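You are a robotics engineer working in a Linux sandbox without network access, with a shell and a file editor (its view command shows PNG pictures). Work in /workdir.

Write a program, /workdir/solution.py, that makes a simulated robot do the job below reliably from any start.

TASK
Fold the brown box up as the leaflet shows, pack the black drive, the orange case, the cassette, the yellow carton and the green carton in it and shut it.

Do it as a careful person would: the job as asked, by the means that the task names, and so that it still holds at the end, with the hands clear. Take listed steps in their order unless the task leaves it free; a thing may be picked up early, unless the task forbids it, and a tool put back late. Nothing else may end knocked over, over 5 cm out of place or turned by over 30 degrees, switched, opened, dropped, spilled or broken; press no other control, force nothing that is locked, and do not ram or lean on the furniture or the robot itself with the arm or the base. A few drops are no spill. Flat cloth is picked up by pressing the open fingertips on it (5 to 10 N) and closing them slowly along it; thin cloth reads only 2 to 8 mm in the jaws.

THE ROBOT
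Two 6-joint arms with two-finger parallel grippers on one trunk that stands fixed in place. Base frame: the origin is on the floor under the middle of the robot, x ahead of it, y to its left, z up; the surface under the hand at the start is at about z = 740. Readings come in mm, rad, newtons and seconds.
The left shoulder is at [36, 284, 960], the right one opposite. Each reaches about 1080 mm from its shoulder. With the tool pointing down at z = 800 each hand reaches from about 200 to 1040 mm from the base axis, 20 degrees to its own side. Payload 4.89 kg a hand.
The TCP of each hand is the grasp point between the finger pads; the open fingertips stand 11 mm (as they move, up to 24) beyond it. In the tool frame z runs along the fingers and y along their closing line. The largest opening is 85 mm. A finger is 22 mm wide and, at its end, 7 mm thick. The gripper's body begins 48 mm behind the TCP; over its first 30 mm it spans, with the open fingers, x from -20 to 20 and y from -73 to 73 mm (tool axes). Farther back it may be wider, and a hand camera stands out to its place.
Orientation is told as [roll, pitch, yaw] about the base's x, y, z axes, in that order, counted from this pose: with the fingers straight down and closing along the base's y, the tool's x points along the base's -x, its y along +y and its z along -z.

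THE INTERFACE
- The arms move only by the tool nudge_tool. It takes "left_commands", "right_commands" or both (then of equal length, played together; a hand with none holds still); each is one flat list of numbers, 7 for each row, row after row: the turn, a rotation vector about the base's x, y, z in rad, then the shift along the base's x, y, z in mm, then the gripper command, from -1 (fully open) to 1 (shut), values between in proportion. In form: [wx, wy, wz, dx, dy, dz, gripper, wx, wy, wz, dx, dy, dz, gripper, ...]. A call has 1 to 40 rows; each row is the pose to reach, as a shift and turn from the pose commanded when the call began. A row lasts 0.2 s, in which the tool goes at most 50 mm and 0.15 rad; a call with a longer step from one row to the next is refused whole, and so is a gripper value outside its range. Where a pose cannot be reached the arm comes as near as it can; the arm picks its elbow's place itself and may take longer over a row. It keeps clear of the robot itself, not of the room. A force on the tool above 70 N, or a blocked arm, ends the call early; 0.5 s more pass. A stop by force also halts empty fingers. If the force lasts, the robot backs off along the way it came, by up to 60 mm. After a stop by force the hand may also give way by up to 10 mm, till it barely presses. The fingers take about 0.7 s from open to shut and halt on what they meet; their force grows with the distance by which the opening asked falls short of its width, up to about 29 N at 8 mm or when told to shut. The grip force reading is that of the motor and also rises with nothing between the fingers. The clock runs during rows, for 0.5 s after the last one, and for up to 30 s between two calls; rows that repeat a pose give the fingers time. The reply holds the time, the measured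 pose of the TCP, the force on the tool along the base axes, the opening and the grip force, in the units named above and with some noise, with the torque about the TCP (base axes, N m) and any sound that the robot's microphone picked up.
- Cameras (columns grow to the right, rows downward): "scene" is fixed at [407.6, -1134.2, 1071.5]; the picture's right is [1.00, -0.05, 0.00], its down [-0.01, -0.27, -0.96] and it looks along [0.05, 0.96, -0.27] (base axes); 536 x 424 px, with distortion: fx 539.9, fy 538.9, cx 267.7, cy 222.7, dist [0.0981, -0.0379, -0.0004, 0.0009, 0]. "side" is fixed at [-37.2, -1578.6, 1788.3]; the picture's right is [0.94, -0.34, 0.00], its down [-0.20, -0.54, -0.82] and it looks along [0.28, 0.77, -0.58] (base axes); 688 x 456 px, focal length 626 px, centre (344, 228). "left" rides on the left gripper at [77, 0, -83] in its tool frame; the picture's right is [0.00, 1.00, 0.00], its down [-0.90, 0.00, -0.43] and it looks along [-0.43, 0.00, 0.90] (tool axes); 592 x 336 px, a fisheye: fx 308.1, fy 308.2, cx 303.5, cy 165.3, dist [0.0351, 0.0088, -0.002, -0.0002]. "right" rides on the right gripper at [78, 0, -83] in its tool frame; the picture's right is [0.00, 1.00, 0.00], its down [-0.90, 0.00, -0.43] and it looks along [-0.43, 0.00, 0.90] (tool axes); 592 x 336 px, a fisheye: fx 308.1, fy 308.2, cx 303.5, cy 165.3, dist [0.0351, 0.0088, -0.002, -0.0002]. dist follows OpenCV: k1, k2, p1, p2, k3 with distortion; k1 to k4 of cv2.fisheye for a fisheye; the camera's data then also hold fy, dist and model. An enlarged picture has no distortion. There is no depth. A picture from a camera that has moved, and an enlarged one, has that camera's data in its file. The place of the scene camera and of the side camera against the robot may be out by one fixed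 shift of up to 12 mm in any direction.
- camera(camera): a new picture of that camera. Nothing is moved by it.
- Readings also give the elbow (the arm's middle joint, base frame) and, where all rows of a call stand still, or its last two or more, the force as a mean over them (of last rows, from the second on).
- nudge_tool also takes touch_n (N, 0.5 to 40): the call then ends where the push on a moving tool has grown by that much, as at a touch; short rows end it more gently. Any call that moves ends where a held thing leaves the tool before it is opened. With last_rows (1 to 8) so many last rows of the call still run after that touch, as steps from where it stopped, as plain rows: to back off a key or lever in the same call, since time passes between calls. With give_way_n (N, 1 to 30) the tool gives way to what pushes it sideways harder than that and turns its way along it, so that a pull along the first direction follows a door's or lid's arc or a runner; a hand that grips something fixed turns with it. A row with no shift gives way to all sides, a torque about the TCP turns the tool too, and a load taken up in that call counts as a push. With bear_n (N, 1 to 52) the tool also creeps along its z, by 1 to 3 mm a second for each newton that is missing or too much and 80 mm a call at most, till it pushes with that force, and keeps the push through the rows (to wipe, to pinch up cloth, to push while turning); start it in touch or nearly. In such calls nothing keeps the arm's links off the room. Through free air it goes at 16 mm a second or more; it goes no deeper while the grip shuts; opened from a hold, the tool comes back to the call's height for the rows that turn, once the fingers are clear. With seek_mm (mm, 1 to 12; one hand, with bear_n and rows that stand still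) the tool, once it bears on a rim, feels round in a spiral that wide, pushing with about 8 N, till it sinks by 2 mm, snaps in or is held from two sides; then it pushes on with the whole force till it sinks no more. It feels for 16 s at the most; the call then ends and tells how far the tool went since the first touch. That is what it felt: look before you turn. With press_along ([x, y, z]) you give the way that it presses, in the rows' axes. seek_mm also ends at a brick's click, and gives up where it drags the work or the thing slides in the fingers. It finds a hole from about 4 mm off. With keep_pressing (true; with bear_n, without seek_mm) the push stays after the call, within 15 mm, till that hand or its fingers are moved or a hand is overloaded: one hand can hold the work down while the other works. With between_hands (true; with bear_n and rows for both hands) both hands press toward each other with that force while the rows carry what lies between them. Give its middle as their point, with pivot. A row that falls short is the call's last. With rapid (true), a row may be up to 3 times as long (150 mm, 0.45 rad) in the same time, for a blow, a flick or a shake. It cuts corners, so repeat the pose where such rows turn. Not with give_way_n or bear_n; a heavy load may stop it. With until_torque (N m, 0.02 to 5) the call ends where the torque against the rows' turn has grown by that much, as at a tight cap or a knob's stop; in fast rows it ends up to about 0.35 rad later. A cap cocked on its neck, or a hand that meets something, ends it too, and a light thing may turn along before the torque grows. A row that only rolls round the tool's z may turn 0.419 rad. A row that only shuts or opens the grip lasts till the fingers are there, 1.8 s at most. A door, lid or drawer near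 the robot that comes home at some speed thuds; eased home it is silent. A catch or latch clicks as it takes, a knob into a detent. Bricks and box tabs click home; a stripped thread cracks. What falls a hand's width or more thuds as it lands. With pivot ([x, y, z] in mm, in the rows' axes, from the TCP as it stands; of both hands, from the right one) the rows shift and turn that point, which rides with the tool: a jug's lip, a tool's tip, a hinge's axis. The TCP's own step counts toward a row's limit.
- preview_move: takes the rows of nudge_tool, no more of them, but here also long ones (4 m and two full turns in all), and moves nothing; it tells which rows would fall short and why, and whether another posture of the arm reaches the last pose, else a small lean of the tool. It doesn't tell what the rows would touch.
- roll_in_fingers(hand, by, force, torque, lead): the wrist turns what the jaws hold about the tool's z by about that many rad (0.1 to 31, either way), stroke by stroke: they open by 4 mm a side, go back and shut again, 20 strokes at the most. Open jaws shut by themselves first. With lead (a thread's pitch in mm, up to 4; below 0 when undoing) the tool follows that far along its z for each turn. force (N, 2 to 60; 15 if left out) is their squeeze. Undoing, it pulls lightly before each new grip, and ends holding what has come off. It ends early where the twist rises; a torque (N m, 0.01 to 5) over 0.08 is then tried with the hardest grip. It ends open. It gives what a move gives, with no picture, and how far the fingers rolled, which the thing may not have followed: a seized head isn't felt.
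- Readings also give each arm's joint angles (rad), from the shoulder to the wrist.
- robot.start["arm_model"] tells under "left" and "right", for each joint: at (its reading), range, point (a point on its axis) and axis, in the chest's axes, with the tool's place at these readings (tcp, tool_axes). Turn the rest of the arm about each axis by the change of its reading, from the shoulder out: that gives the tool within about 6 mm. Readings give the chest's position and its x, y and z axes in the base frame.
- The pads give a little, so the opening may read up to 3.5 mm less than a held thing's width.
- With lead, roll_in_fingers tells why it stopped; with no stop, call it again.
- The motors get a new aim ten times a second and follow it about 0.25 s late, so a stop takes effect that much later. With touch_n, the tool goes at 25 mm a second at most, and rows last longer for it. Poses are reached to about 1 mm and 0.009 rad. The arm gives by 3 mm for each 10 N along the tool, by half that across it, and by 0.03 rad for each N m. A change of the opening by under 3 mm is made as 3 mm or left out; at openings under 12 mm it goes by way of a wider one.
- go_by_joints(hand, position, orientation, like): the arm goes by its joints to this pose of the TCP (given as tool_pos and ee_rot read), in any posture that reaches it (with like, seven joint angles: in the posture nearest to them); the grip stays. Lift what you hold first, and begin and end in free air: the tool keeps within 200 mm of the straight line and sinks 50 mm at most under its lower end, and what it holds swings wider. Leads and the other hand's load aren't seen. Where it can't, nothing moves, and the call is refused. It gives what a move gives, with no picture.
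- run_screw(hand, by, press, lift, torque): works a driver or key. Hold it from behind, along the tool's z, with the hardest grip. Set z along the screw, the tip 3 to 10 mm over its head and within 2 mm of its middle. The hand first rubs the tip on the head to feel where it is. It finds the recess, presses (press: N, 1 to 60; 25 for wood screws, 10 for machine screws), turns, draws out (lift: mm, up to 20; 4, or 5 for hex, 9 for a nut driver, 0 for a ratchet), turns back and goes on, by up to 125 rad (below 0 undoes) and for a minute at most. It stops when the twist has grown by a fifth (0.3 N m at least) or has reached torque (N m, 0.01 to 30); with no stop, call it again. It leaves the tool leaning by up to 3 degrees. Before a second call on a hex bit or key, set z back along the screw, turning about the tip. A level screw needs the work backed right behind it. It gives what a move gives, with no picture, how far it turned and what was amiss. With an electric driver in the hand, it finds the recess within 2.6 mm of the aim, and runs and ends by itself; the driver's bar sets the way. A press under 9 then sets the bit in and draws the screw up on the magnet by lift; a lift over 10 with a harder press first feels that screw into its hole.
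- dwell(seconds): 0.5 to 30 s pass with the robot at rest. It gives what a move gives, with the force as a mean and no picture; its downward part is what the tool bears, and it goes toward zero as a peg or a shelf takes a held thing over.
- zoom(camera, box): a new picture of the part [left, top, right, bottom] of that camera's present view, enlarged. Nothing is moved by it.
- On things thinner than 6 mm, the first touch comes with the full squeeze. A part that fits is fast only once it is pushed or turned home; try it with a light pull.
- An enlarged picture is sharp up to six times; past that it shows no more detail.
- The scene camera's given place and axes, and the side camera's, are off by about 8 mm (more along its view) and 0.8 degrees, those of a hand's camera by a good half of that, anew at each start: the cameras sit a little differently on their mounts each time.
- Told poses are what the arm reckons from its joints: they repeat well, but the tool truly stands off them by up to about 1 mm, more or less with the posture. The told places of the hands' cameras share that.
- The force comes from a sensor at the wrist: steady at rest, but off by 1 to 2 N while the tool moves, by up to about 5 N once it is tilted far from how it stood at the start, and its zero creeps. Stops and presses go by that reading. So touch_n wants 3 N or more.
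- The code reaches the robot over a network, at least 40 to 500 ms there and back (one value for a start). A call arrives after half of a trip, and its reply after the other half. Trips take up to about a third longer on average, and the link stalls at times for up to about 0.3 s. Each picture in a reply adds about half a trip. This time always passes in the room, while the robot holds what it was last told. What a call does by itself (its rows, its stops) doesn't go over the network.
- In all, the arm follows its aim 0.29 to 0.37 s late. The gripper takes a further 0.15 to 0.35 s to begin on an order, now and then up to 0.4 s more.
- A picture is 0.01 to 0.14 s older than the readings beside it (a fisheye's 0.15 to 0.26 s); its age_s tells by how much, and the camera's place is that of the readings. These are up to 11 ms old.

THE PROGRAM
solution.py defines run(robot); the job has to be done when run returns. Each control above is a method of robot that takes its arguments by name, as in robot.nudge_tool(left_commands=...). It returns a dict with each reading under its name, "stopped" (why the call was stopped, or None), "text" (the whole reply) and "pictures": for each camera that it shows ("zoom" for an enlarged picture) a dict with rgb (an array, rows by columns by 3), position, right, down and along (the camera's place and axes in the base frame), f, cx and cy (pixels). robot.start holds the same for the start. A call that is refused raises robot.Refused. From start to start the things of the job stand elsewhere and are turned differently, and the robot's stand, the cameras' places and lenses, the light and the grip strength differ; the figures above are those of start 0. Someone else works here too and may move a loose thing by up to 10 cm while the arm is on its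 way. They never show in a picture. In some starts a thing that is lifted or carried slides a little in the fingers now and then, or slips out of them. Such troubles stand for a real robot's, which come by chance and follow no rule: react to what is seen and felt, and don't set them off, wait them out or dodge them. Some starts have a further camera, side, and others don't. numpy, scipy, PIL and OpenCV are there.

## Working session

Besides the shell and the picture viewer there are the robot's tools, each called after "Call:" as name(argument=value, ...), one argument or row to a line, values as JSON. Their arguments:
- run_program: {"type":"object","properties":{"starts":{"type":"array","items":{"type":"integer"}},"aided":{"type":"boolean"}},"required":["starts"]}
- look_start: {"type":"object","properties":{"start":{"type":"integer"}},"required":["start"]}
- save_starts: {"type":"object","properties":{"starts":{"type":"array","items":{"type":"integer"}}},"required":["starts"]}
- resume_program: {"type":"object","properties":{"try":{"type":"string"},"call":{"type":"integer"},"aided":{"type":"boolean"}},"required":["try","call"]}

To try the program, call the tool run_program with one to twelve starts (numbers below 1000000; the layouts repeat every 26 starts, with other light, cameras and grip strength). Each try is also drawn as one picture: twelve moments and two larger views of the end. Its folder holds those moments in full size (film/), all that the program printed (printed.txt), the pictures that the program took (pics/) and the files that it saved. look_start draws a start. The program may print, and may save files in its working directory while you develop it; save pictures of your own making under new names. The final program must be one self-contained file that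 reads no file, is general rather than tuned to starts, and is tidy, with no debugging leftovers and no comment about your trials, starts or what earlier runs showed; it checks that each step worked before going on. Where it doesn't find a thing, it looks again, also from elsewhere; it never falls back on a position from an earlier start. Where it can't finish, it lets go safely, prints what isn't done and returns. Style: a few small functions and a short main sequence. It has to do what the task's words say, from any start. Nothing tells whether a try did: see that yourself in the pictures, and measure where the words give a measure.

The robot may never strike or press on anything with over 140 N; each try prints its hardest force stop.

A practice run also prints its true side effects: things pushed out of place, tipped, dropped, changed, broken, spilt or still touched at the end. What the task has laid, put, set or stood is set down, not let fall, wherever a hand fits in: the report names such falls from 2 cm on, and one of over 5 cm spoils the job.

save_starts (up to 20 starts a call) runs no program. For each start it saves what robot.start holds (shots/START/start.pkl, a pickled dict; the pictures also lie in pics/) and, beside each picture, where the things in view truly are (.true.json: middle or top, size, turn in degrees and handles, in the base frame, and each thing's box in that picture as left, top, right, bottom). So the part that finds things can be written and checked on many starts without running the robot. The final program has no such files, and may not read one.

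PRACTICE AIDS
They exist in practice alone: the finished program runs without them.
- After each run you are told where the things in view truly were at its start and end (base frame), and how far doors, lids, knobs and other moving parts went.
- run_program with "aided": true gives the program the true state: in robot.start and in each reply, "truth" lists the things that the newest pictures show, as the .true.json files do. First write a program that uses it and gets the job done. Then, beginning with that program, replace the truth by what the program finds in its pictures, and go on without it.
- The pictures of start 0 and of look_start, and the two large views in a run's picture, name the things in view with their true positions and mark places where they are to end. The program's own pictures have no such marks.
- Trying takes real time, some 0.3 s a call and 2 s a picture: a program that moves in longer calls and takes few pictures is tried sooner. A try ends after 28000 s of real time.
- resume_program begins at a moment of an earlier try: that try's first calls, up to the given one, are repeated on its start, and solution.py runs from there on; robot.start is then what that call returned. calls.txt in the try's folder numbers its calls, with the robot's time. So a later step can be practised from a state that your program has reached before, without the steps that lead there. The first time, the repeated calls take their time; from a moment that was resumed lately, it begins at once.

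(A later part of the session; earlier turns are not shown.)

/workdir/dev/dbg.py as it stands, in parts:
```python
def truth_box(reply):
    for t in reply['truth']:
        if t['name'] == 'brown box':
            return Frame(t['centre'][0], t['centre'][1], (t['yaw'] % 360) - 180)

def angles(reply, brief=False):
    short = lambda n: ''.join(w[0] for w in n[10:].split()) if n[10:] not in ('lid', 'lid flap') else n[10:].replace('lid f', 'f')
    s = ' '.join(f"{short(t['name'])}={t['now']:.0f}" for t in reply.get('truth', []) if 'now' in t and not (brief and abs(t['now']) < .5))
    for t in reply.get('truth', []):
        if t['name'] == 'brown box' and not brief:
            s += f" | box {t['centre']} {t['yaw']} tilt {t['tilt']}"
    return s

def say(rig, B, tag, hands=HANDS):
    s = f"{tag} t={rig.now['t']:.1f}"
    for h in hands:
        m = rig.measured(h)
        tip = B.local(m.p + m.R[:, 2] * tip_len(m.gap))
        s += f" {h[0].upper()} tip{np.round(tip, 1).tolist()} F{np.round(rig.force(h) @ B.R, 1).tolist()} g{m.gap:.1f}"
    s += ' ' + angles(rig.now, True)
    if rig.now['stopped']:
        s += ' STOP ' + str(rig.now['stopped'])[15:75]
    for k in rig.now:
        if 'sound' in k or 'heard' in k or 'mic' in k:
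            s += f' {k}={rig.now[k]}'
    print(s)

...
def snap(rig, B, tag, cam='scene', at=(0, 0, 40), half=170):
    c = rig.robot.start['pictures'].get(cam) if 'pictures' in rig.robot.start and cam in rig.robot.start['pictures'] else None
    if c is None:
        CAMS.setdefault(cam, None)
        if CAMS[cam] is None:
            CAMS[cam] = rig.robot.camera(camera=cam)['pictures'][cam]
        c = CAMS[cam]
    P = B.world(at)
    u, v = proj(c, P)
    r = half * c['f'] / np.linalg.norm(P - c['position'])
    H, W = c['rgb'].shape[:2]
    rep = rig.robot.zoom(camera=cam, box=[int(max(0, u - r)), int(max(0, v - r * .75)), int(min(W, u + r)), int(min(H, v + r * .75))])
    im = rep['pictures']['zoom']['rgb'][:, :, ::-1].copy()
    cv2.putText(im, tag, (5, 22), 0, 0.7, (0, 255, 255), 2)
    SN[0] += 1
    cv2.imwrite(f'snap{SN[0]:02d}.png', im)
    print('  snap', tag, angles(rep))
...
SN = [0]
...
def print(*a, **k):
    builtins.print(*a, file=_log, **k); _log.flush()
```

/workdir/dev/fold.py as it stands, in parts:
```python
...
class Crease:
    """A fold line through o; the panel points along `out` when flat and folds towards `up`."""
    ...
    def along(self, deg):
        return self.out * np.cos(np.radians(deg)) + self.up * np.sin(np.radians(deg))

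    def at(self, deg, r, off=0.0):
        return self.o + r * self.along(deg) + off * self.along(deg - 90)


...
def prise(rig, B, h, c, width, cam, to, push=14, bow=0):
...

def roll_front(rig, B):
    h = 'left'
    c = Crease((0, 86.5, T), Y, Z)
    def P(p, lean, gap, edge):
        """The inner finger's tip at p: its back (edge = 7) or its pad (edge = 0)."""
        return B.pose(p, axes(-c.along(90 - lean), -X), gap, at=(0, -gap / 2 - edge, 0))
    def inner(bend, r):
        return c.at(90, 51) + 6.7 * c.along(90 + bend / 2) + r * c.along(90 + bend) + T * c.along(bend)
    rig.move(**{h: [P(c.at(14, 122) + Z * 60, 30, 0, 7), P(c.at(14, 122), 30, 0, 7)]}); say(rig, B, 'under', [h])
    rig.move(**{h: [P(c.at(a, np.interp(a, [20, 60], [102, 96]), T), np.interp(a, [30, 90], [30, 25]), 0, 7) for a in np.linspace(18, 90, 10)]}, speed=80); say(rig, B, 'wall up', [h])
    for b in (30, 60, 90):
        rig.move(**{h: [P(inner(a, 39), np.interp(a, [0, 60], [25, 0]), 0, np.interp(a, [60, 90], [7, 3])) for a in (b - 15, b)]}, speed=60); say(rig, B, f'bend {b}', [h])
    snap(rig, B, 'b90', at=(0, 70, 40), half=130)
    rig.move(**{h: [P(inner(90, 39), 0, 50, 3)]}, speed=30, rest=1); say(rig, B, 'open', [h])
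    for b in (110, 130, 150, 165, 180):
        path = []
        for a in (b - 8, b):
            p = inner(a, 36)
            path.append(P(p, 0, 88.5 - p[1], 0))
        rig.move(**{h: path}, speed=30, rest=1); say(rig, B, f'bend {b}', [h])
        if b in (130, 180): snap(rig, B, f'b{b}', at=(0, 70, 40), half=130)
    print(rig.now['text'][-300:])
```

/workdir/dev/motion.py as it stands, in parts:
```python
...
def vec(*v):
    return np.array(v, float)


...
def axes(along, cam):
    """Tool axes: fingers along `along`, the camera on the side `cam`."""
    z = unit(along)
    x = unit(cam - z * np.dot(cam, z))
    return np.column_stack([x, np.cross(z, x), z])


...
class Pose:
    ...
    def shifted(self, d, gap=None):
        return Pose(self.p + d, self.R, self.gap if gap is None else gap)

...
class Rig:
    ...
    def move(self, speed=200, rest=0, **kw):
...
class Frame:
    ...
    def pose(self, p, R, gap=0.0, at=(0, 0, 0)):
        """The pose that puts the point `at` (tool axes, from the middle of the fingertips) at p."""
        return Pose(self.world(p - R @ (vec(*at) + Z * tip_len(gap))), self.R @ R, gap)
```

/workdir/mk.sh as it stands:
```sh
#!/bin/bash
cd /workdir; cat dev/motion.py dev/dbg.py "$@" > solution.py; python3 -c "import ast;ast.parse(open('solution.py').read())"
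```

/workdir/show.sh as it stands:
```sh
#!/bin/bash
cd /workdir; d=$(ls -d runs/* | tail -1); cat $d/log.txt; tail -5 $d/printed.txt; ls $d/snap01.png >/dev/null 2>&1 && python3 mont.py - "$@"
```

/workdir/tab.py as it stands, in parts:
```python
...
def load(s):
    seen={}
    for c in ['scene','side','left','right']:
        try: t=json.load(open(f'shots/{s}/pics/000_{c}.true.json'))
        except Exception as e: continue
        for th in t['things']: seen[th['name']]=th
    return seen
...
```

```bash
cd /workdir && ls start0/pics runs/014_start7 && cat runs/014_start7/log.txt && python3 -c "
import json
t=json.load(open('shots/0/pics/000_side.true.json'))
for th in t['things']: print(th)
print({k:v for k,v in t.items() if k!='things'})
"
```

```text
runs/014_start7:
calls.txt
film
film.png
log.txt
pics
printed.txt
snap01.png
snap02.png
snap03.png
snap04.png
solution.py

start0/pics:
000_left.json
000_left.png
000_right.json
000_right.png
000_scene.json
000_scene.png
000_side.json
000_side.png
touch t=116.5 L tip[-0.2, 156.1, 2.5] F[1.2, -0.8, 0.7] g85.0 rfe=89 lfe=90 rs=72 ls=70 STOP 8 (left hand): the force on the tool changed by as much as w
push t=120.0 L tip[-0.6, 150.0, 2.1] F[0.3, 9.7, 0.9] g85.0 R tip[0.8, -35.2, 4.5] F[-4.1, -0.9, 35.3] g0.0 rfe=89 lfe=90 rs=72 ls=70
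arc t=125.4 L tip[-1.5, 99.8, 84.8] F[0.2, -0.7, 0.5] g85.0 R tip[0.9, -35.4, 4.7] F[-3.5, -1.7, 35.2] g0.0 fw=10 wt=3 rfe=89 lfe=90 iw=-1 rs=72 ls=70
off t=127.3 L tip[-0.7, 148.2, 50.0] F[0.2, -0.6, 0.1] g85.0 R tip[1.0, -35.4, 4.7] F[-3.6, -1.9, 35.5] g0.0 iw=-1 wt=3 fw=10 rfe=89 lfe=90 rs=72 ls=70
under t=129.5 L tip[0.1, 211.4, 27.5] F[-0.3, -0.1, -1.7] g0.0 iw=-1 wt=3 rs=72 ls=70 fw=10 lfe=90
wall up t=132.6 L tip[-0.3, 94.4, 94.6] F[0.5, -0.6, -1.6] g0.0 fw=10 wt=3 rs=72 ls=70 lfe=90 rfe=89 iw=-1
bend 30 t=134.3 L tip[-0.0, 73.9, 91.6] F[0.7, 0.1, -1.0] g0.0 lfe=90 rfe=89 rs=72 ls=70 fw=10 wt=3
bend 60 t=136.0 L tip[-0.5, 57.2, 79.0] F[-0.1, 0.4, 0.6] g0.0 lfe=90 rfe=89 fw=10 rs=72 ls=70 wt=3
bend 90 t=137.3 L tip[-0.3, 45.6, 58.0] F[0.2, 0.1, 0.2] g0.0 lfe=90 rfe=89 fw=10 rs=72 ls=70 wt=3
  snap b90 bw=0 lfe=90 rfe=89 fw=10 rs=72 ls=70 wt=3 rbe=0 lbe=0 | box [572.0, -146.0, 741.0] 175.0 tilt 0
open t=140.4 L tip[-0.1, 70.8, 58.6] F[0.3, -1.1, -0.2] g49.9 fw=10 lfe=90 rfe=89 wt=3 rs=72 ls=70 iw=-1
bend 110 t=142.2 L tip[-0.5, 67.8, 45.1] F[0.6, 0.2, 0.4] g41.6 fw=10 lfe=90 rfe=89 wt=3 iw=-1 rs=72 ls=70
bend 130 t=143.9 L tip[0.2, 70.7, 33.6] F[-0.4, -0.2, 0.1] g36.8 fw=10 lfe=90 rfe=89 wt=3 iw=-1 rs=72 ls=70
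  snap b130 fw=10 bw=0 lfe=90 rfe=89 wt=3 iw=-1 rs=72 ls=70 rbe=0 | box [572.0, -146.0, 741.0] 175.0 tilt 0
bend 150 t=146.1 L tip[-0.4, 74.8, 23.3] F[0.5, -0.4, 0.3] g27.6 fw=10 wt=3 lfe=90 rfe=89 iw=-1 rs=72 ls=70
bend 165 t=147.6 L tip[0.3, 78.7, 19.0] F[-0.1, -0.5, 0.1] g19.6 fw=10 wt=3 lfe=90 rfe=89 iw=-1 rs=72 ls=70
bend 180 t=149.1 L tip[-0.1, 83.1, 16.5] F[0.2, -0.4, 0.0] g10.3 fw=10 wt=3 lfe=90 rfe=89 iw=-1 rs=72 ls=70
  snap b180 fw=10 wt=3 bw=0 lfe=90 rfe=89 iw=-1 rs=72 ls=70 rbe=0 | box [572.0, -146.0, 741.0] 175.0 tilt 0
_grip_force: 30.8
right_joint angles: [0.028, 0.515, 0.0, 2.108, 2.674, 1.227, -1.447]
right_elbow: [269.0, -407.0, 1330.0]
left joints allow a turn about the tool's z of: [3.491, -2.443]
chest position: [-0.6, 0.2, 960.2]
chest axes: [[1.0, 0.0, 0.0007], [0.0, 1.0, -0.0002], [-0.0007, 0.0002, 1.0]]
end t=152.6 L tip[0.9, 83.3, 117.5] F[1.3, 0.5, -0.9] g30.4 R tip[1.3, -35.2, 4.7] F[-2.5, -1.1, 34.5] g0.0 rs=72 ls=70 lfe=90 rfe=89 fw=10 wt=3
  snap end bw=0 rs=72 ls=70 rbe=0 lbe=0 lfe=90 rfe=89 fw=10 wt=3 | box [572.0, -146.0, 741.0] 175.0 tilt 0
{'name': 'brown box', 'centre': [410.0, -282.0, 741.0], 'size': [193.0, 173.0, 3.0], 'yaw': 157.0, 'tilt': 0, 'foot_top_z': [740.0, 743.0], 'box': [298, 234, 371, 274]}
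{'name': 'black drive', 'centre': [498.0, 90.0, 752.0], 'size': [46.0, 78.0, 17.0], 'yaw': -87.0, 'tilt': 0, 'foot_top_z': [744.0, 761.0], 'box': [310, 172, 337, 187]}
{'name': 'brown box inside', 'top': [409.0, -284.0, 743.0], 'size': [166.0, 136.0], 'yaw': 157.0}
{'name': 'orange case', 'centre': [510.0, 8.0, 752.0], 'size': [40.0, 54.0, 17.0], 'yaw': -95.0, 'tilt': 0, 'foot_top_z': [744.0, 761.0], 'box': [326, 185, 345, 198]}
{'name': 'cassette', 'centre': [360.0, 12.0, 752.0], 'size': [50.0, 72.0, 17.0], 'yaw': -88.0, 'tilt': 0, 'foot_top_z': [744.0, 761.0], 'box': [276, 192, 303, 208]}
{'name': 'yellow carton', 'centre': [360.0, 95.0, 757.0], 'size': [27.0, 68.0, 27.0], 'yaw': -94.0, 'tilt': 0, 'foot_top_z': [744.0, 771.0], 'box': [271, 178, 294, 192]}
{'name': 'green carton', 'centre': [436.0, 30.0, 757.0], 'size': [27.0, 68.0, 27.0], 'yaw': 2.0, 'tilt': 0, 'foot_top_z': [744.0, 771.0], 'box': [303, 181, 319, 200]}
{'name': 'box leaflet', 'centre': [735.0, -479.0, 873.0], 'size': [420.0, 193.0, 265.0], 'yaw': -84.0, 'tilt': 0, 'foot_top_z': [740.0, 1005.0], 'box': [404, 154, 565, 331]}
{'name': 'green audio plug', 'centre': [691.0, 160.0, 751.0], 'size': [13.0, 13.0, 50.0], 'yaw': 90.0, 'tilt': 90, 'foot_top_z': [744.0, 757.0], 'box': [364, 158, 377, 163]}
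{'name': 'red audio plug', 'centre': [691.0, 204.0, 751.0], 'size': [13.0, 13.0, 50.0], 'yaw': 90.0, 'tilt': 90, 'foot_top_z': [744.0, 757.0], 'box': [359, 152, 372, 157]}
{'name': 'green audio plug', 'centre': [741.0, 184.0, 751.0], 'size': [13.0, 13.0, 50.0], 'yaw': 90.0, 'tilt': 90, 'foot_top_z': [744.0, 758.0], 'box': [375, 152, 388, 157]}
{'name': 'blue audio plug', 'centre': [691.0, 248.0, 751.0], 'size': [13.0, 13.0, 50.0], 'yaw': 90.0, 'tilt': 90, 'foot_top_z': [744.0, 757.0], 'box': [354, 147, 368, 151]}
{'name': 'red audio plug', 'centre': [741.0, 228.0, 751.0], 'size': [13.0, 13.0, 50.0], 'yaw': 90.0, 'tilt': 90, 'foot_top_z': [744.0, 758.0], 'box': [370, 147, 383, 151]}
{'name': 'green audio lead', 'centre': [611.0, 174.0, 746.0], 'corners': [[534.0, 183.0, 746.0], [535.0, 162.0, 746.0], [718.0, 184.0, 750.0], [718.0, 184.0, 750.0]], 'top_z': 750.0, 'box': [324, 155, 375, 170]}
{'name': 'audio lead tray', 'centre': [650.0, 238.0, 745.0], 'size': [190.0, 270.0, 11.0], 'yaw': -90.0, 'tilt': 0, 'foot_top_z': [740.0, 751.0], 'box': [307, 135, 396, 172]}
{'name': 'red audio lead', 'centre': [611.0, 218.0, 746.0], 'corners': [[534.0, 227.0, 746.0], [535.0, 206.0, 746.0], [718.0, 228.0, 750.0], [718.0, 228.0, 750.0]], 'top_z': 750.0, 'box': [320, 150, 370, 164]}
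{'time_s': 0.0}
```

View /workdir/runs/003_start0/pics/010_right.png

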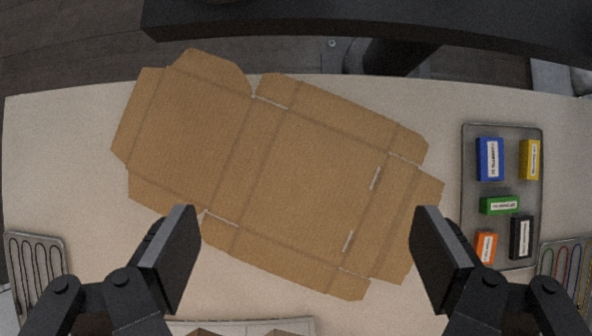

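```bash
cd /workdir && ls pics | head -50; cat runs/013_start7/calls.txt | cut -c1-150 | tail -45; cat mont.py
```

```text
a.png
b.png
m.png
1 3.4 s nudge_tool
2 5.7 s nudge_tool
3 8.0 s nudge_tool
4 8.4 s camera
5 12.1 s nudge_tool
6 14.8 s nudge_tool
7 18.3 s nudge_tool
8 22.0 s nudge_tool
9 23.6 s nudge_tool
10 25.1 s nudge_tool
11 34.0 s nudge_tool
12 36.2 s nudge_tool
13 37.5 s nudge_tool
14 40.5 s nudge_tool
15 43.2 s nudge_tool
16 46.7 s nudge_tool
17 50.4 s nudge_tool
18 52.0 s nudge_tool
19 53.5 s nudge_tool
20 62.4 s nudge_tool
21 64.5 s nudge_tool
22 65.9 s nudge_tool
23 67.2 s nudge_tool
24 69.2 s nudge_tool
25 71.1 s nudge_tool
26 73.4 s nudge_tool
27 73.7 s zoom
28 76.2 s nudge_tool
29 79.4 s nudge_tool
30 81.3 s nudge_tool
31 83.0 s nudge_tool
32 89.6 s nudge_tool
33 91.5 s nudge_tool
34 94.2 s nudge_tool
35 96.6 s nudge_tool
36 98.5 s nudge_tool
37 100.2 s nudge_tool
38 106.8 s nudge_tool
39 108.7 s nudge_tool
40 111.8 s nudge_tool
41 112.1 s zoom
import sys,glob,cv2,numpy as np,os
d=sorted(glob.glob('/workdir/runs/*'))[-1] if len(sys.argv)<2 or sys.argv[1]=='-' else glob.glob(f'/workdir/runs/{sys.argv[1]}*')[0]
cols=int(sys.argv[2]) if len(sys.argv)>2 else 3
fs=sorted(glob.glob(d+'/snap*.png'))
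if len(sys.argv)>3: fs=[fs[int(i)] for i in sys.argv[3].split(',')]
w=min(640,1280//cols); h=w*3//4
ims=[cv2.resize(cv2.imread(f),(w,h),interpolation=cv2.INTER_AREA) for f in fs]
while len(ims)%cols: ims.append(np.zeros((h,w,3),np.uint8))
cv2.imwrite('/workdir/pics/m.png',np.vstack([np.hstack(ims[i:i+cols]) for i in range(0,len(ims),cols)]))
print(d,len(fs))
```

View /workdir/runs/014_start7/film.png

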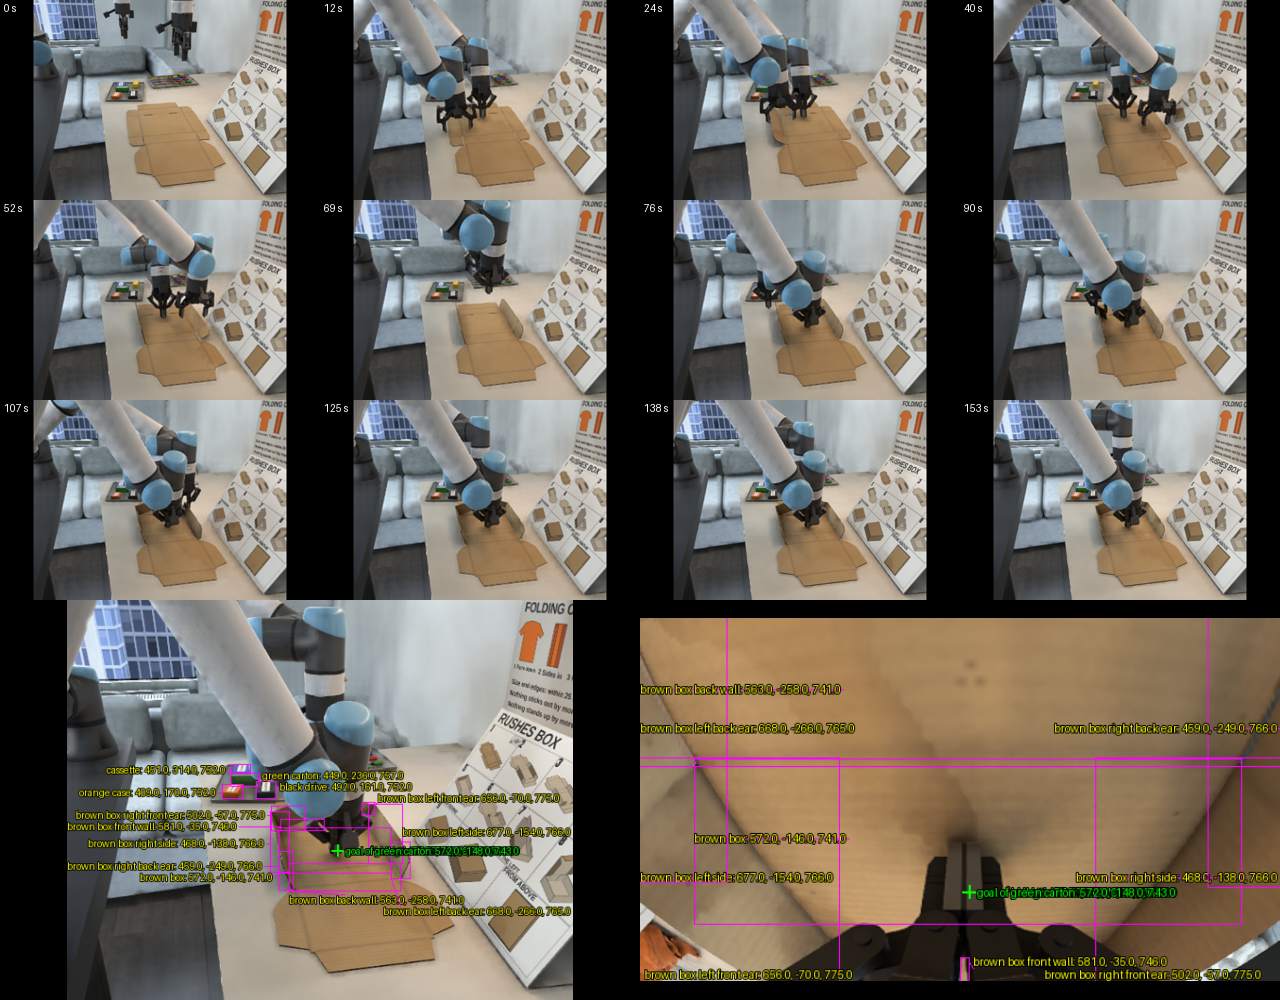

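```bash
cd /workdir && python3 tab.py | tail -14 && cat >> dev/dbg.py <<'EOF'

def shot(rig, cam, tag):
    rep = rig.robot.camera(camera=cam)
    im = rep['pictures'][cam]['rgb'][:, :, ::-1].copy()
    im = cv2.copyMakeBorder(im, 0, max(0, im.shape[1] * 3 // 4 - im.shape[0]), 0, 0, 0)
    cv2.putText(im, tag, (5, 22), 0, 0.7, (0, 255, 255), 2)
    SN[0] += 1
    cv2.imwrite(f'snap{SN[0]:02d}.png', im)
    print('  shot', tag, angles(rep))
EOF
python3 - <<'EOF'
s=open('/workdir/dev/fold.py').read()
i=s.index('def roll_front')
s=s[:i]+'''def roll_front(rig, B):
    h = 'left'
    c = Crease((0, 86.5, T), Y, Z)
    def P(p, lean, gap, edge):
        """The inner finger's tip at p: its back (edge = 7) or its pad (edge = 0)."""
        return B.pose(p, axes(-c.along(90 - lean), -X), gap, at=(0, -gap / 2 - edge, 0))
    def inner(wall, bend, r):
        return c.at(wall, 51) + 6.7 * c.along(wall + bend / 2) + r * c.along(wall + bend) + T * c.along(wall + bend - 90)
    rig.move(**{h: [P(vec(0, 200, 70), 25, 0, 7), P(vec(0, 200, 14), 25, 0, 7)]}); say(rig, B, 'under', [h])
    for step in ([(0, 25), (15, 33), (30, 35)], [(45, 38), (60, 42)], [(75, 50), (88, 60)], [(90, 75), (90, 90)]):
        rig.move(**{h: [P(inner(a, b, 39), np.interp(a + b, [90, 150], [25, 0]), 0, np.interp(b, [60, 90], [7, 3])) for a, b in step]}, speed=70); say(rig, B, f'{step[-1]}', [h])
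    shot(rig, h, 'b90')
    rig.move(**{h: [P(inner(90, 90, 39), 0, 50, 3)]}, speed=30, rest=1); say(rig, B, 'open', [h])
    for b in (110, 130, 150, 165, 180):
        path = []
        for a in (b - 8, b):
            p = inner(90, a, 36)
            path.append(P(p, 0, 88.5 - p[1], 0))
        rig.move(**{h: path}, speed=30, rest=1); say(rig, B, f'bend {b}', [h])
        if b in (130, 180): shot(rig, h, f'b{b}')
'''
open('/workdir/dev/fold.py','w').write(s)
EOF
cat > dev/e3.py <<'EOF'
def run(robot):
    rig = Rig(robot); B = truth_box(robot.start)
    prise(rig,B,'left',Crease((0,141,T),Y,Z),53,-X,70)
    shot(rig,'left','prised')
    roll_front(rig,truth_box(rig.now))
    print(rig.now['text'][:200])
    rig.move(left=[rig.aim['left'].shifted(0,30), rig.aim['left'].shifted(Z*100,30)], speed=80); say(rig,B,'end')
    shot(rig,'left','end')
    snap(rig, B, 'end', at=(0, 70, 40), half=130)
EOF
./mk.sh dev/fold.py dev/e3.py
```

```text
25 True box 588,-209,-162 green 546,120,6 leaf - aud 750,338,-90 scene [ -44. -854. 1209.]
['audio lead tray', 'black drive', 'blue audio lead', 'blue audio plug', 'box leaflet', 'brown box', 'brown box back wall', 'brown box front wall', 'brown box inner wall', 'brown box inside', 'brown box left back ear', 'brown box left front ear', 'brown box left lid wing', 'brown box left side', 'brown box lid', 'brown box lid flap', 'brown box right front ear', 'brown box right side', 'brown box wall top', 'cassette', 'green audio lead', 'green audio plug', 'green carton', 'orange case', 'red audio lead', 'red audio plug', 'rushes tray', 'yellow audio lead', 'yellow audio plug', 'yellow carton']
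left front ear   7 [122.8 112.2   1.  123.4  82.9   1.    1.   -0.    0.  112.5 134.9   1.   90.    0. ]
left side        12 [122.4  -0.1   1.   96.7  -0.    1.   -0.   -1.    0.    0.    0.    0.   90.    0. ]
front wall       8 [  0.3 112.1   1.    0.4  86.6   1.    1.   -0.    0.    0.    0.    0.   90.    0. ]
wall top         7 [  0.7 141.2   1.    0.3 137.6   1.    1.   -0.    0.    0.    0.    0.   90.    0. ]
inner wall       5 [  0.8 169.6   1.    1.  144.3   1.    1.   -0.    0.    1.2 186.7   1.   90.    0. ]
left back ear    6 [ 122.1 -111.6    1.   122.9  -82.9    1.    -1.     0.     0.   112.  -133.6    1.    90.     0. ]
left lid wing    3 [ 112.1 -222.4    1.    92.1 -219.1    1.    -0.    -1.     0.   127.2 -234.4    1.    90.     0. ]
back wall        8 [   0.  -112.1    1.     0.   -86.8    1.    -1.     0.     0.     0.     0.     0.    90.     0. ]
lid              3 [   0.3 -219.2    1.     0.1 -137.9    1.    -1.     0.     0.     0.     0.     0.    90.     0. ]
lid flap         1 [   2.6 -322.     1.     2.3 -301.     1.    -1.    -0.     0.     2.9 -336.     1.    90.     0. ]
right side       4 [-121.8    0.3    1.   -96.5    0.2    1.     0.     1.     0.     0.     0.     0.    90.     0. ]
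right front ear  2 [-121.5  113.     1.  -122.1   84.     1.     1.    -0.     0.  -116.8  135.7    1.    90.     0. ]
```

Call:
resume_program(
  try="runs/013_start7",
  call=41,
  aided=true,
)

```text
start 7: the program ran to its end; ended at 152 s after 24 calls; force stops 0; side effects: rushes box is still touched; picture: runs/015_start7/film.png
truly, at the start (base frame, mm): brown box middle [567.0, -146.0, 741.0], turned 175.0 degrees; black drive middle [492.0, 161.0, 752.0], turned 169.0 degrees; brown box inside top [567.0, -147.0, 743.0], turned 175.0 degrees; orange case middle [409.0, 170.0, 752.0], turned 161.0 degrees; cassette middle [451.0, 314.0, 752.0], turned 168.0 degrees; yellow carton middle [531.0, 294.0, 757.0], turned 162.0 degrees; green carton middle [449.0, 236.0, 757.0], turned -102.0 degrees; brown box left side middle [689.0, -156.0, 741.0], turned to 0.0 degrees (shut 90.0, open 0.0); brown box left front ear middle [699.0, -44.0, 741.0], turned to -0.0 degrees (shut 90.0, open 0.0); brown box front wall middle [577.0, -34.0, 741.0], turned to -0.0 degrees (shut 90.0, open 0.0); brown box wall top middle [580.0, -5.0, 741.0], turned to -0.0 degrees (shut 90.0, open 0.0); brown box inner wall middle [582.0, 23.0, 741.0], turned to -0.0 degrees (shut 90.0, open 0.0); rushes tray middle [470.0, 237.0, 745.0], turned 166.0 degrees; brown box left back ear middle [679.0, -268.0, 741.0], turned to 0.0 degrees (shut 90.0, open 0.0); brown box back wall middle [558.0, -257.0, 741.0], turned to -0.0 degrees (shut 90.0, open 0.0); brown box right side middle [446.0, -135.0, 741.0], turned to 0.0 degrees (shut 90.0, open 0.0)
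truly, at the end (base frame, mm): brown box middle [572.0, -147.0, 741.0], turned 176.0 degrees; black drive middle [492.0, 161.0, 752.0], turned 169.0 degrees; brown box inside top [572.0, -148.0, 743.0], turned 176.0 degrees; orange case middle [409.0, 170.0, 752.0], turned 161.0 degrees; cassette middle [451.0, 314.0, 752.0], turned 168.0 degrees; yellow carton middle [531.0, 294.0, 757.0], turned 162.0 degrees; green carton middle [449.0, 236.0, 757.0], turned -102.0 degrees; brown box back wall middle [563.0, -259.0, 742.0], turned to 0.3 degrees (shut 90.0, open 0.0); brown box right side middle [468.0, -139.0, 766.0], turned to 71.8 degrees (shut 90.0, open 0.0); brown box left side middle [677.0, -155.0, 766.0], turned to 70.4 degrees (shut 90.0, open 0.0); brown box right back ear middle [459.0, -250.0, 766.0], turned to 0.0 degrees (shut 90.0, open 0.0); brown box left back ear middle [668.0, -266.0, 765.0], turned to 0.0 degrees (shut 90.0, open 0.0); brown box left front ear middle [656.0, -70.0, 775.0], turned to 90.4 degrees (shut 90.0, open 0.0); brown box right front ear middle [502.0, -57.0, 775.0], turned to 89.4 degrees (shut 90.0, open 0.0); brown box front wall middle [581.0, -35.0, 742.0], turned to 0.1 degrees (shut 90.0, open 0.0); brown box wall top middle [583.0, -6.0, 742.0], turned to 5.6 degrees (shut 90.0, open 0.0)
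truly, parts that move: brown box left side turns from 90 (shut) to 0 (open) degrees: 0 at the start, 0 to 70.4 on the way, 70.4 at the end; brown box left front ear turns from 90 (shut) to 0 (open) degrees: -0 at the start, -0 to 90.5 on the way, 90.4 at the end; brown box front wall turns from 90 (shut) to 0 (open) degrees: -0 at the start, -0.1 to 0.1 on the way, 0.1 at the end; brown box wall top turns from 90 (shut) to 0 (open) degrees: -0 at the start, -0 to 19.5 on the way, 5.6 at the end; brown box inner wall turns from 90 (shut) to 0 (open) degrees: -0 at the start, -0 to 54.4 on the way, 24.2 at the end; brown box left back ear turns from 90 (shut) to 0 (open) degrees: 0 at the start, 0 to 0 on the way, 0 at the end; brown box back wall turns from 90 (shut) to 0 (open) degrees: -0 at the start, -0 to 0.3 on the way, 0.3 at the end; brown box right side turns from 90 (shut) to 0 (open) degrees: 0 at the start, 0 to 71.9 on the way, 71.8 at the end
```

```bash
cd /workdir && ./show.sh 3
```

```text
touch t=116.5 L tip[-0.4, 156.2, 2.7] F[0.8, -0.7, 0.7] g85.0 rfe=89 lfe=90 rs=72 ls=70 STOP 8 (left hand): the force on the tool changed by as much as w
push t=120.0 L tip[-0.3, 149.6, 2.3] F[0.7, 12.5, 1.1] g85.0 R tip[1.0, -35.6, 5.0] F[-4.0, -1.7, 35.3] g0.0 rfe=89 lfe=90 rs=72 ls=70
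arc t=123.8 L tip[0.1, 113.4, 51.8] F[0.3, 6.1, 7.5] g85.0 R tip[1.2, -35.9, 5.0] F[-3.2, -3.0, 34.9] g0.0 iw=54 wt=20 rfe=89 lfe=90 rs=72 ls=70
off t=125.3 L tip[-0.7, 145.2, 44.5] F[0.5, -0.9, 0.4] g85.0 R tip[1.2, -35.9, 5.0] F[-3.0, -3.2, 34.9] g0.0 iw=24 wt=6 rfe=89 lfe=90 rs=72 ls=70
  shot prised iw=24 wt=6 fw=-0 bw=0 rfe=89 lfe=90 rs=72 ls=70 rbe=0 lbe=0 | box [572.0, -147.0, 741.0] 175.0 tilt 0
under t=127.7 L tip[0.2, 206.4, 11.3] F[0.4, -0.3, -1.0] g0.0 iw=24 wt=6 rs=72 ls=70 lfe=90 rfe=89
(30, 35) t=130.0 L tip[-0.4, 158.9, 63.7] F[0.5, -0.2, -1.6] g0.0 iw=24 wt=6 rs=72 ls=70 lfe=90 rfe=89
(60, 42) t=131.9 L tip[-0.0, 112.5, 87.9] F[0.6, -0.6, -1.2] g0.0 iw=24 wt=6 rs=72 lfe=90 ls=70 rfe=89
(88, 60) t=134.1 L tip[-0.3, 59.8, 79.7] F[0.0, -0.5, -0.9] g0.0 lfe=90 rfe=89 rs=72 ls=70 wt=6 iw=24
(90, 90) t=135.6 L tip[0.3, 45.5, 59.0] F[0.1, -0.1, 0.6] g0.0 lfe=90 rfe=89 rs=72 ls=70 wt=6 iw=24
  shot b90 bw=0 lfe=90 rfe=89 fw=0 rs=72 ls=70 wt=6 rbe=0 lbe=0 iw=24 | box [572.0, -147.0, 741.0] 175.0 tilt 0
open t=138.3 L tip[0.3, 69.9, 58.5] F[0.0, -0.5, 0.0] g49.9 lfe=90 rfe=89 wt=6 rs=72 ls=70 iw=24
bend 110 t=140.0 L tip[-0.1, 66.9, 45.5] F[0.9, -0.2, 0.1] g42.1 lfe=90 rfe=89 wt=6 iw=24 rs=72 ls=70
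bend 130 t=141.7 L tip[0.0, 69.9, 33.0] F[0.2, -0.1, 0.5] g37.3 lfe=90 rfe=89 wt=6 iw=24 rs=72 ls=70
  shot b130 fw=0 bw=0 lfe=90 rfe=89 wt=6 iw=24 rs=72 ls=70 rbe=0 lbe=0 | box [572.0, -147.0, 741.0] 176.0 tilt 0
bend 150 t=143.9 L tip[0.2, 74.9, 23.5] F[-0.1, -0.1, -0.1] g28.1 lfe=90 rfe=89 wt=6 iw=24 rs=72 ls=70
bend 165 t=145.4 L tip[0.1, 78.8, 18.6] F[-0.4, -0.0, 0.7] g18.9 wt=6 lfe=90 rfe=89 iw=24 rs=72 ls=70
bend 180 t=147.0 L tip[0.7, 82.8, 16.3] F[0.1, 0.8, 0.0] g9.9 wt=6 lfe=90 rfe=89 iw=24 rs=72 ls=70
  shot b180 fw=0 wt=6 bw=0 lfe=90 rfe=89 iw=24 rs=72 ls=70 rbe=0 lbe=0 | box [572.0, -147.0, 741.0] 176.0 tilt 0
t: 147.0
left_tool_pos: [579.8, -64.5, 780.8]
left_ee_rot: [-0.002, -0.004, -0.085]
left_contact_force: [0.2, 0.8, 0.0]
left_moment: [-0.12, 0.05, 0.02]
left_finger_gap: 9.9
left_grip_force: 0.2
left_
end t=150.4 L tip[1.3, 82.2, 117.0] F[-0.4, 0.4, -0.5] g29.9 R tip[1.6, -35.7, 5.0] F[-2.4, -2.7, 34.7] g0.0 rs=72 ls=70 lfe=90 rfe=89 wt=6 iw=24
  shot end bw=0 rs=72 ls=70 rbe=0 lbe=0 lfe=90 rfe=89 fw=0 wt=6 | box [572.0, -147.0, 741.0] 176.0 tilt 0
  snap end bw=0 rs=72 ls=70 rbe=0 lbe=0 lfe=90 rfe=89 fw=0 wt=6 | box [572.0, -147.0, 741.0] 176.0 tilt 0
/workdir/runs/015_start7 6
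```

```bash
cd /workdir && python3 - <<'EOF'
s=open('/workdir/dev/fold.py').read()
i=s.index('def roll_front')
s=s[:i]+'''def roll_front(rig, B):
    h = 'left'
    c, R = Crease((0, 86.5, T), Y, Z), axes(-Z, -X)
    def P(y, z, gap, finger=0):
        """The pad of the outer (1) or inner (-1) finger, or their middle, with its tip at y, z."""
        return B.pose(vec(0, y - finger * gap / 2, z), R, gap)
    def inner(bend, r):
        return (c.at(90, 51) + 6.7 * c.along(90 + bend / 2) + r * c.along(90 + bend) + T * c.along(bend))[1:]
    rig.move(**{h: [P(200, 60, 50, 1), P(200, 14, 50, 1)]}); say(rig, B, 'behind', [h])
    rig.move(**{h: [P(180, 20, 50, 1), P(165, 28, 40, 1), P(144.5, 30, 30, 1)]}, speed=70); say(rig, B, 'upright', [h])
    rig.move(**{h: [P(143, 30, 0)]}, speed=40, rest=4); say(rig, B, 'pinched', [h])
    for step in ([10, 20, 30], [40, 50, 60], [70, 80, 90]):
        path = [c.at(a, 51) + 6.7 * c.along(a + 35 * (1 - a / 90)) + 24.5 * Z for a in step]
        rig.move(**{h: [P(p[1], p[2], 0) for p in path]}, speed=60); say(rig, B, f'wall {step[-1]}', [h])
    shot(rig, h, 'wall')
    rig.move(**{h: [P(88, 84, 30, 1)]}, speed=25, rest=1); say(rig, B, 'opened', [h])
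    for step in ([15, 30, 45], [60, 75, 92]):
        rig.move(**{h: [P(*inner(b, np.interp(b, [0, 60], [25, 36])), 30, 1) for b in step]}, speed=60); say(rig, B, f'bend {step[-1]}', [h])
    shot(rig, h, 'b90')
    rig.move(**{h: [P(*inner(92, 36), 0, 1)]}, speed=25, rest=1); say(rig, B, 'closed', [h])
    rig.move(**{h: [P(*inner(92, 36), 56, -1)]}, speed=30, rest=1); say(rig, B, 'open', [h])
    for b in (110, 130, 150, 165, 180):
        path = []
        for a in (b - 8, b):
            y, z = inner(a, 36)
            path.append(P(y, z, 88.5 - y + np.interp(a, [100, 125], [10, 0]), -1))
        rig.move(**{h: path}, speed=30, rest=1); say(rig, B, f'bend {b}', [h])
        if b in (130, 180): shot(rig, h, f'b{b}')
'''
open('/workdir/dev/fold.py','w').write(s)
EOF
cat > dev/e3.py <<'EOF'
def run(robot):
    rig = Rig(robot); B = truth_box(robot.start)
    roll_front(rig,truth_box(rig.now))
    rig.move(left=[rig.aim['left'].shifted(0,30), rig.aim['left'].shifted(Z*100,30)], speed=80); say(rig,B,'end')
    shot(rig,'left','end')
    snap(rig, B, 'end', at=(0, 70, 40), half=130, cam='side')
EOF
sed -i "s/    for k in rig.now:/    if 'heard' in rig.now['text'] or 'sound' in rig.now['text'].lower() or 'click' in rig.now['text']: s += ' SOUND'\n    for k in rig.now:/" dev/dbg.py
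./mk.sh dev/fold.py dev/e3.py; cat runs/015_start7/calls.txt | tail -24 | head -10
```

```text
42 114.2 s nudge_tool
43 116.5 s nudge_tool
44 120.0 s nudge_tool
45 123.8 s nudge_tool
46 125.3 s nudge_tool
47 125.6 s camera
48 127.7 s nudge_tool
49 130.0 s nudge_tool
50 131.9 s nudge_tool
51 134.1 s nudge_tool
```

Call:
resume_program(
  try="runs/015_start7",
  call=46,
  aided=true,
)

```text
start 7: the program ran to its end; ended at 159 s after 24 calls; force stops 0; side effects: rushes box is still touched; rushes box inner is still touched; picture: runs/016_start7/film.png
truly, at the start (base frame, mm): brown box middle [567.0, -146.0, 741.0], turned 175.0 degrees; black drive middle [492.0, 161.0, 752.0], turned 169.0 degrees; brown box inside top [567.0, -147.0, 743.0], turned 175.0 degrees; orange case middle [409.0, 170.0, 752.0], turned 161.0 degrees; cassette middle [451.0, 314.0, 752.0], turned 168.0 degrees; yellow carton middle [531.0, 294.0, 757.0], turned 162.0 degrees; green carton middle [449.0, 236.0, 757.0], turned -102.0 degrees; brown box left side middle [689.0, -156.0, 741.0], turned to 0.0 degrees (shut 90.0, open 0.0); brown box left front ear middle [699.0, -44.0, 741.0], turned to -0.0 degrees (shut 90.0, open 0.0); brown box front wall middle [577.0, -34.0, 741.0], turned to -0.0 degrees (shut 90.0, open 0.0); brown box wall top middle [580.0, -5.0, 741.0], turned to -0.0 degrees (shut 90.0, open 0.0); brown box inner wall middle [582.0, 23.0, 741.0], turned to -0.0 degrees (shut 90.0, open 0.0); rushes tray middle [470.0, 237.0, 745.0], turned 166.0 degrees; brown box left back ear middle [679.0, -268.0, 741.0], turned to 0.0 degrees (shut 90.0, open 0.0); brown box back wall middle [558.0, -257.0, 741.0], turned to -0.0 degrees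 (shut 90.0, open 0.0); brown box right side middle [446.0, -135.0, 741.0], turned to 0.0 degrees (shut 90.0, open 0.0)
truly, at the end (base frame, mm): brown box middle [572.0, -147.0, 741.0], turned 176.0 degrees; black drive middle [492.0, 161.0, 752.0], turned 169.0 degrees; brown box inside top [572.0, -148.0, 743.0], turned 176.0 degrees; orange case middle [409.0, 170.0, 752.0], turned 161.0 degrees; cassette middle [451.0, 314.0, 752.0], turned 168.0 degrees; yellow carton middle [531.0, 294.0, 757.0], turned 162.0 degrees; green carton middle [449.0, 236.0, 757.0], turned -102.0 degrees; brown box inner wall middle [580.0, -54.0, 799.0], turned to 87.2 degrees (shut 90.0, open 0.0); brown box wall top middle [581.0, -32.0, 788.0], turned to 15.6 degrees (shut 90.0, open 0.0); brown box front wall middle [580.0, -46.0, 763.0], turned to 57.0 degrees (shut 90.0, open 0.0); brown box back wall middle [564.0, -259.0, 742.0], turned to 0.3 degrees (shut 90.0, open 0.0); brown box left front ear middle [654.0, -70.0, 774.0], turned to 90.3 degrees (shut 90.0, open 0.0); brown box right front ear middle [505.0, -53.0, 773.0], turned to 79.7 degrees (shut 90.0, open 0.0); brown box right side middle [470.0, -139.0, 766.0], turned to 76.6 degrees (shut 90.0, open 0.0); brown box left side middle [675.0, -155.0, 766.0], turned to 74.3 degrees (shut 90.0, open 0.0); brown box right back ear middle [461.0, -250.0, 766.0], turned to 0.0 degrees (shut 90.0, open 0.0)
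truly, parts that move: brown box left side turns from 90 (shut) to 0 (open) degrees: 0 at the start, 0 to 74.3 on the way, 74.3 at the end; brown box left front ear turns from 90 (shut) to 0 (open) degrees: -0 at the start, -0 to 110 on the way, 90.3 at the end; brown box front wall turns from 90 (shut) to 0 (open) degrees: -0 at the start, -0.1 to 95.7 on the way, 57 at the end; brown box wall top turns from 90 (shut) to 0 (open) degrees: -0 at the start, -0 to 19.5 on the way, 15.6 at the end; brown box inner wall turns from 90 (shut) to 0 (open) degrees: -0 at the start, -0 to 87.2 on the way, 87.2 at the end; brown box left back ear turns from 90 (shut) to 0 (open) degrees: 0 at the start, 0 to 0 on the way, 0 at the end; brown box back wall turns from 90 (shut) to 0 (open) degrees: -0 at the start, -0 to 0.3 on the way, 0.3 at the end; brown box right side turns from 90 (shut) to 0 (open) degrees: 0 at the start, 0 to 76.7 on the way, 76.6 at the end
```

```bash
cd /workdir && ./show.sh 3
```

```text
behind t=126.8 L tip[0.2, 175.0, 14.0] F[0.0, -0.3, 0.3] g50.4 iw=24 wt=6 rs=72 ls=70 lfe=90 rfe=89
upright t=128.8 L tip[0.0, 130.5, 30.6] F[-0.3, 4.3, 2.5] g30.4 iw=67 wt=19 fw=4 lfe=90 rfe=89 rs=72 ls=70
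pinched t=130.9 L tip[0.1, 143.4, 30.5] F[0.1, 4.0, 1.6] g3.2 iw=69 wt=17 fw=4 lfe=90 rfe=89 rs=72 ls=70
wall 30 t=132.4 L tip[-0.0, 134.8, 55.7] F[1.9, 0.6, -2.5] g3.2 iw=47 wt=12 fw=31 lfe=90 rfe=89 rs=72 ls=70
wall 60 t=133.9 L tip[0.3, 114.6, 74.9] F[0.4, 2.9, -2.2] g3.2 iw=25 wt=6 fw=60 lfe=90 rfe=89 rs=72 ls=70
wall 90 t=135.4 L tip[0.5, 87.8, 82.3] F[0.6, 3.3, -3.5] g3.2 iw=1 wt=2 fw=88 lfe=90 rfe=89 rs=72 ls=70
  shot wall iw=1 wt=2 bw=0 fw=88 lfe=90 rfe=89 rs=72 ls=70 rbe=0 | box [572.0, -147.0, 741.0] 176.0 tilt 0
opened t=137.7 L tip[0.3, 73.1, 84.6] F[-0.0, 1.7, 0.2] g30.8 iw=26 wt=8 fw=77 lfe=90 rfe=89 rs=72 ls=70
bend 45 t=139.3 L tip[0.3, 46.5, 83.3] F[0.0, 1.1, 0.4] g30.8 iw=32 wt=10 fw=91 lfe=96 rfe=95 rs=72 ls=70
bend 92 t=140.8 L tip[0.5, 31.1, 67.3] F[-6.3, 6.2, 20.6] g31.5 iw=54 wt=16 fw=96 lfe=110 rfe=109 rs=74 ls=74
  shot b90 iw=54 wt=16 bw=0 fw=96 lfe=110 rfe=110 rs=74 ls=74 rbe=0 lbe=0 | box [572.0, -147.0, 741.0] 176.0 tilt 0
closed t=143.8 L tip[0.5, 43.8, 65.6] F[-2.3, -2.1, 16.7] g12.9 iw=62 wt=18 fw=90 lfe=104 rfe=103 rs=74 ls=74
open t=145.9 L tip[0.5, 72.5, 59.4] F[0.4, -0.2, 3.4] g59.1 iw=67 wt=17 fw=63 lfe=90 rfe=89 rs=74 ls=74
bend 110 t=147.7 L tip[0.6, 69.5, 47.6] F[0.8, 0.8, 3.2] g50.8 iw=68 wt=17 fw=75 lfe=90 rfe=89 rs=74 ls=74
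bend 130 t=149.4 L tip[0.7, 68.9, 36.7] F[-0.2, -0.2, 6.8] g41.2 iw=77 wt=18 fw=72 lfe=90 rfe=89 rs=74 ls=74
  shot b130 iw=77 wt=18 fw=72 bw=0 lfe=90 rfe=89 rs=74 ls=74 rbe=0 lbe=0 | box [572.0, -147.0, 741.0] 176.0 tilt 0
bend 150 t=151.6 L tip[0.7, 74.5, 29.0] F[-2.4, 2.1, 10.9] g36.1 iw=83 wt=17 fw=62 lfe=90 rfe=85 rs=75 ls=74
bend 165 t=153.2 L tip[1.1, 77.5, 28.3] F[-1.5, 1.1, 16.5] g36.3 iw=84 fw=60 wt=17 lfe=90 rfe=81 rs=76 ls=74
bend 180 t=154.7 L tip[0.9, 79.5, 27.6] F[-3.0, -6.5, 20.6] g36.3 iw=86 fw=58 wt=16 lfe=90 rfe=79 rs=77 ls=74
  shot b180 iw=86 fw=57 wt=16 bw=0 lfe=90 rfe=79 rs=77 ls=74 rbe=0 lbe=0 | box [572.0, -147.0, 741.0] 176.0 tilt 0
end t=157.7 L tip[2.1, 78.6, 30.5] F[-1.8, -0.8, 3.1] g34.7 R tip[0.5, -34.6, 4.5] F[-2.0, -2.4, 34.7] g0.0 iw=87 wt=16 fw=57 lfe=90 rfe=80 rs=77 ls=74 STOP 1 (left hand): the held thing left the tool; the commanded p
  shot end iw=87 wt=16 fw=57 bw=0 lfe=90 rfe=80 rs=77 ls=74 rbe=0 lbe=0 | box [572.0, -147.0, 741.0] 176.0 tilt 0
  snap end iw=87 wt=16 fw=57 bw=0 lfe=90 rfe=80 rs=77 ls=74 rbe=0 | box [572.0, -147.0, 741.0] 176.0 tilt 0
/workdir/runs/016_start7 6
```

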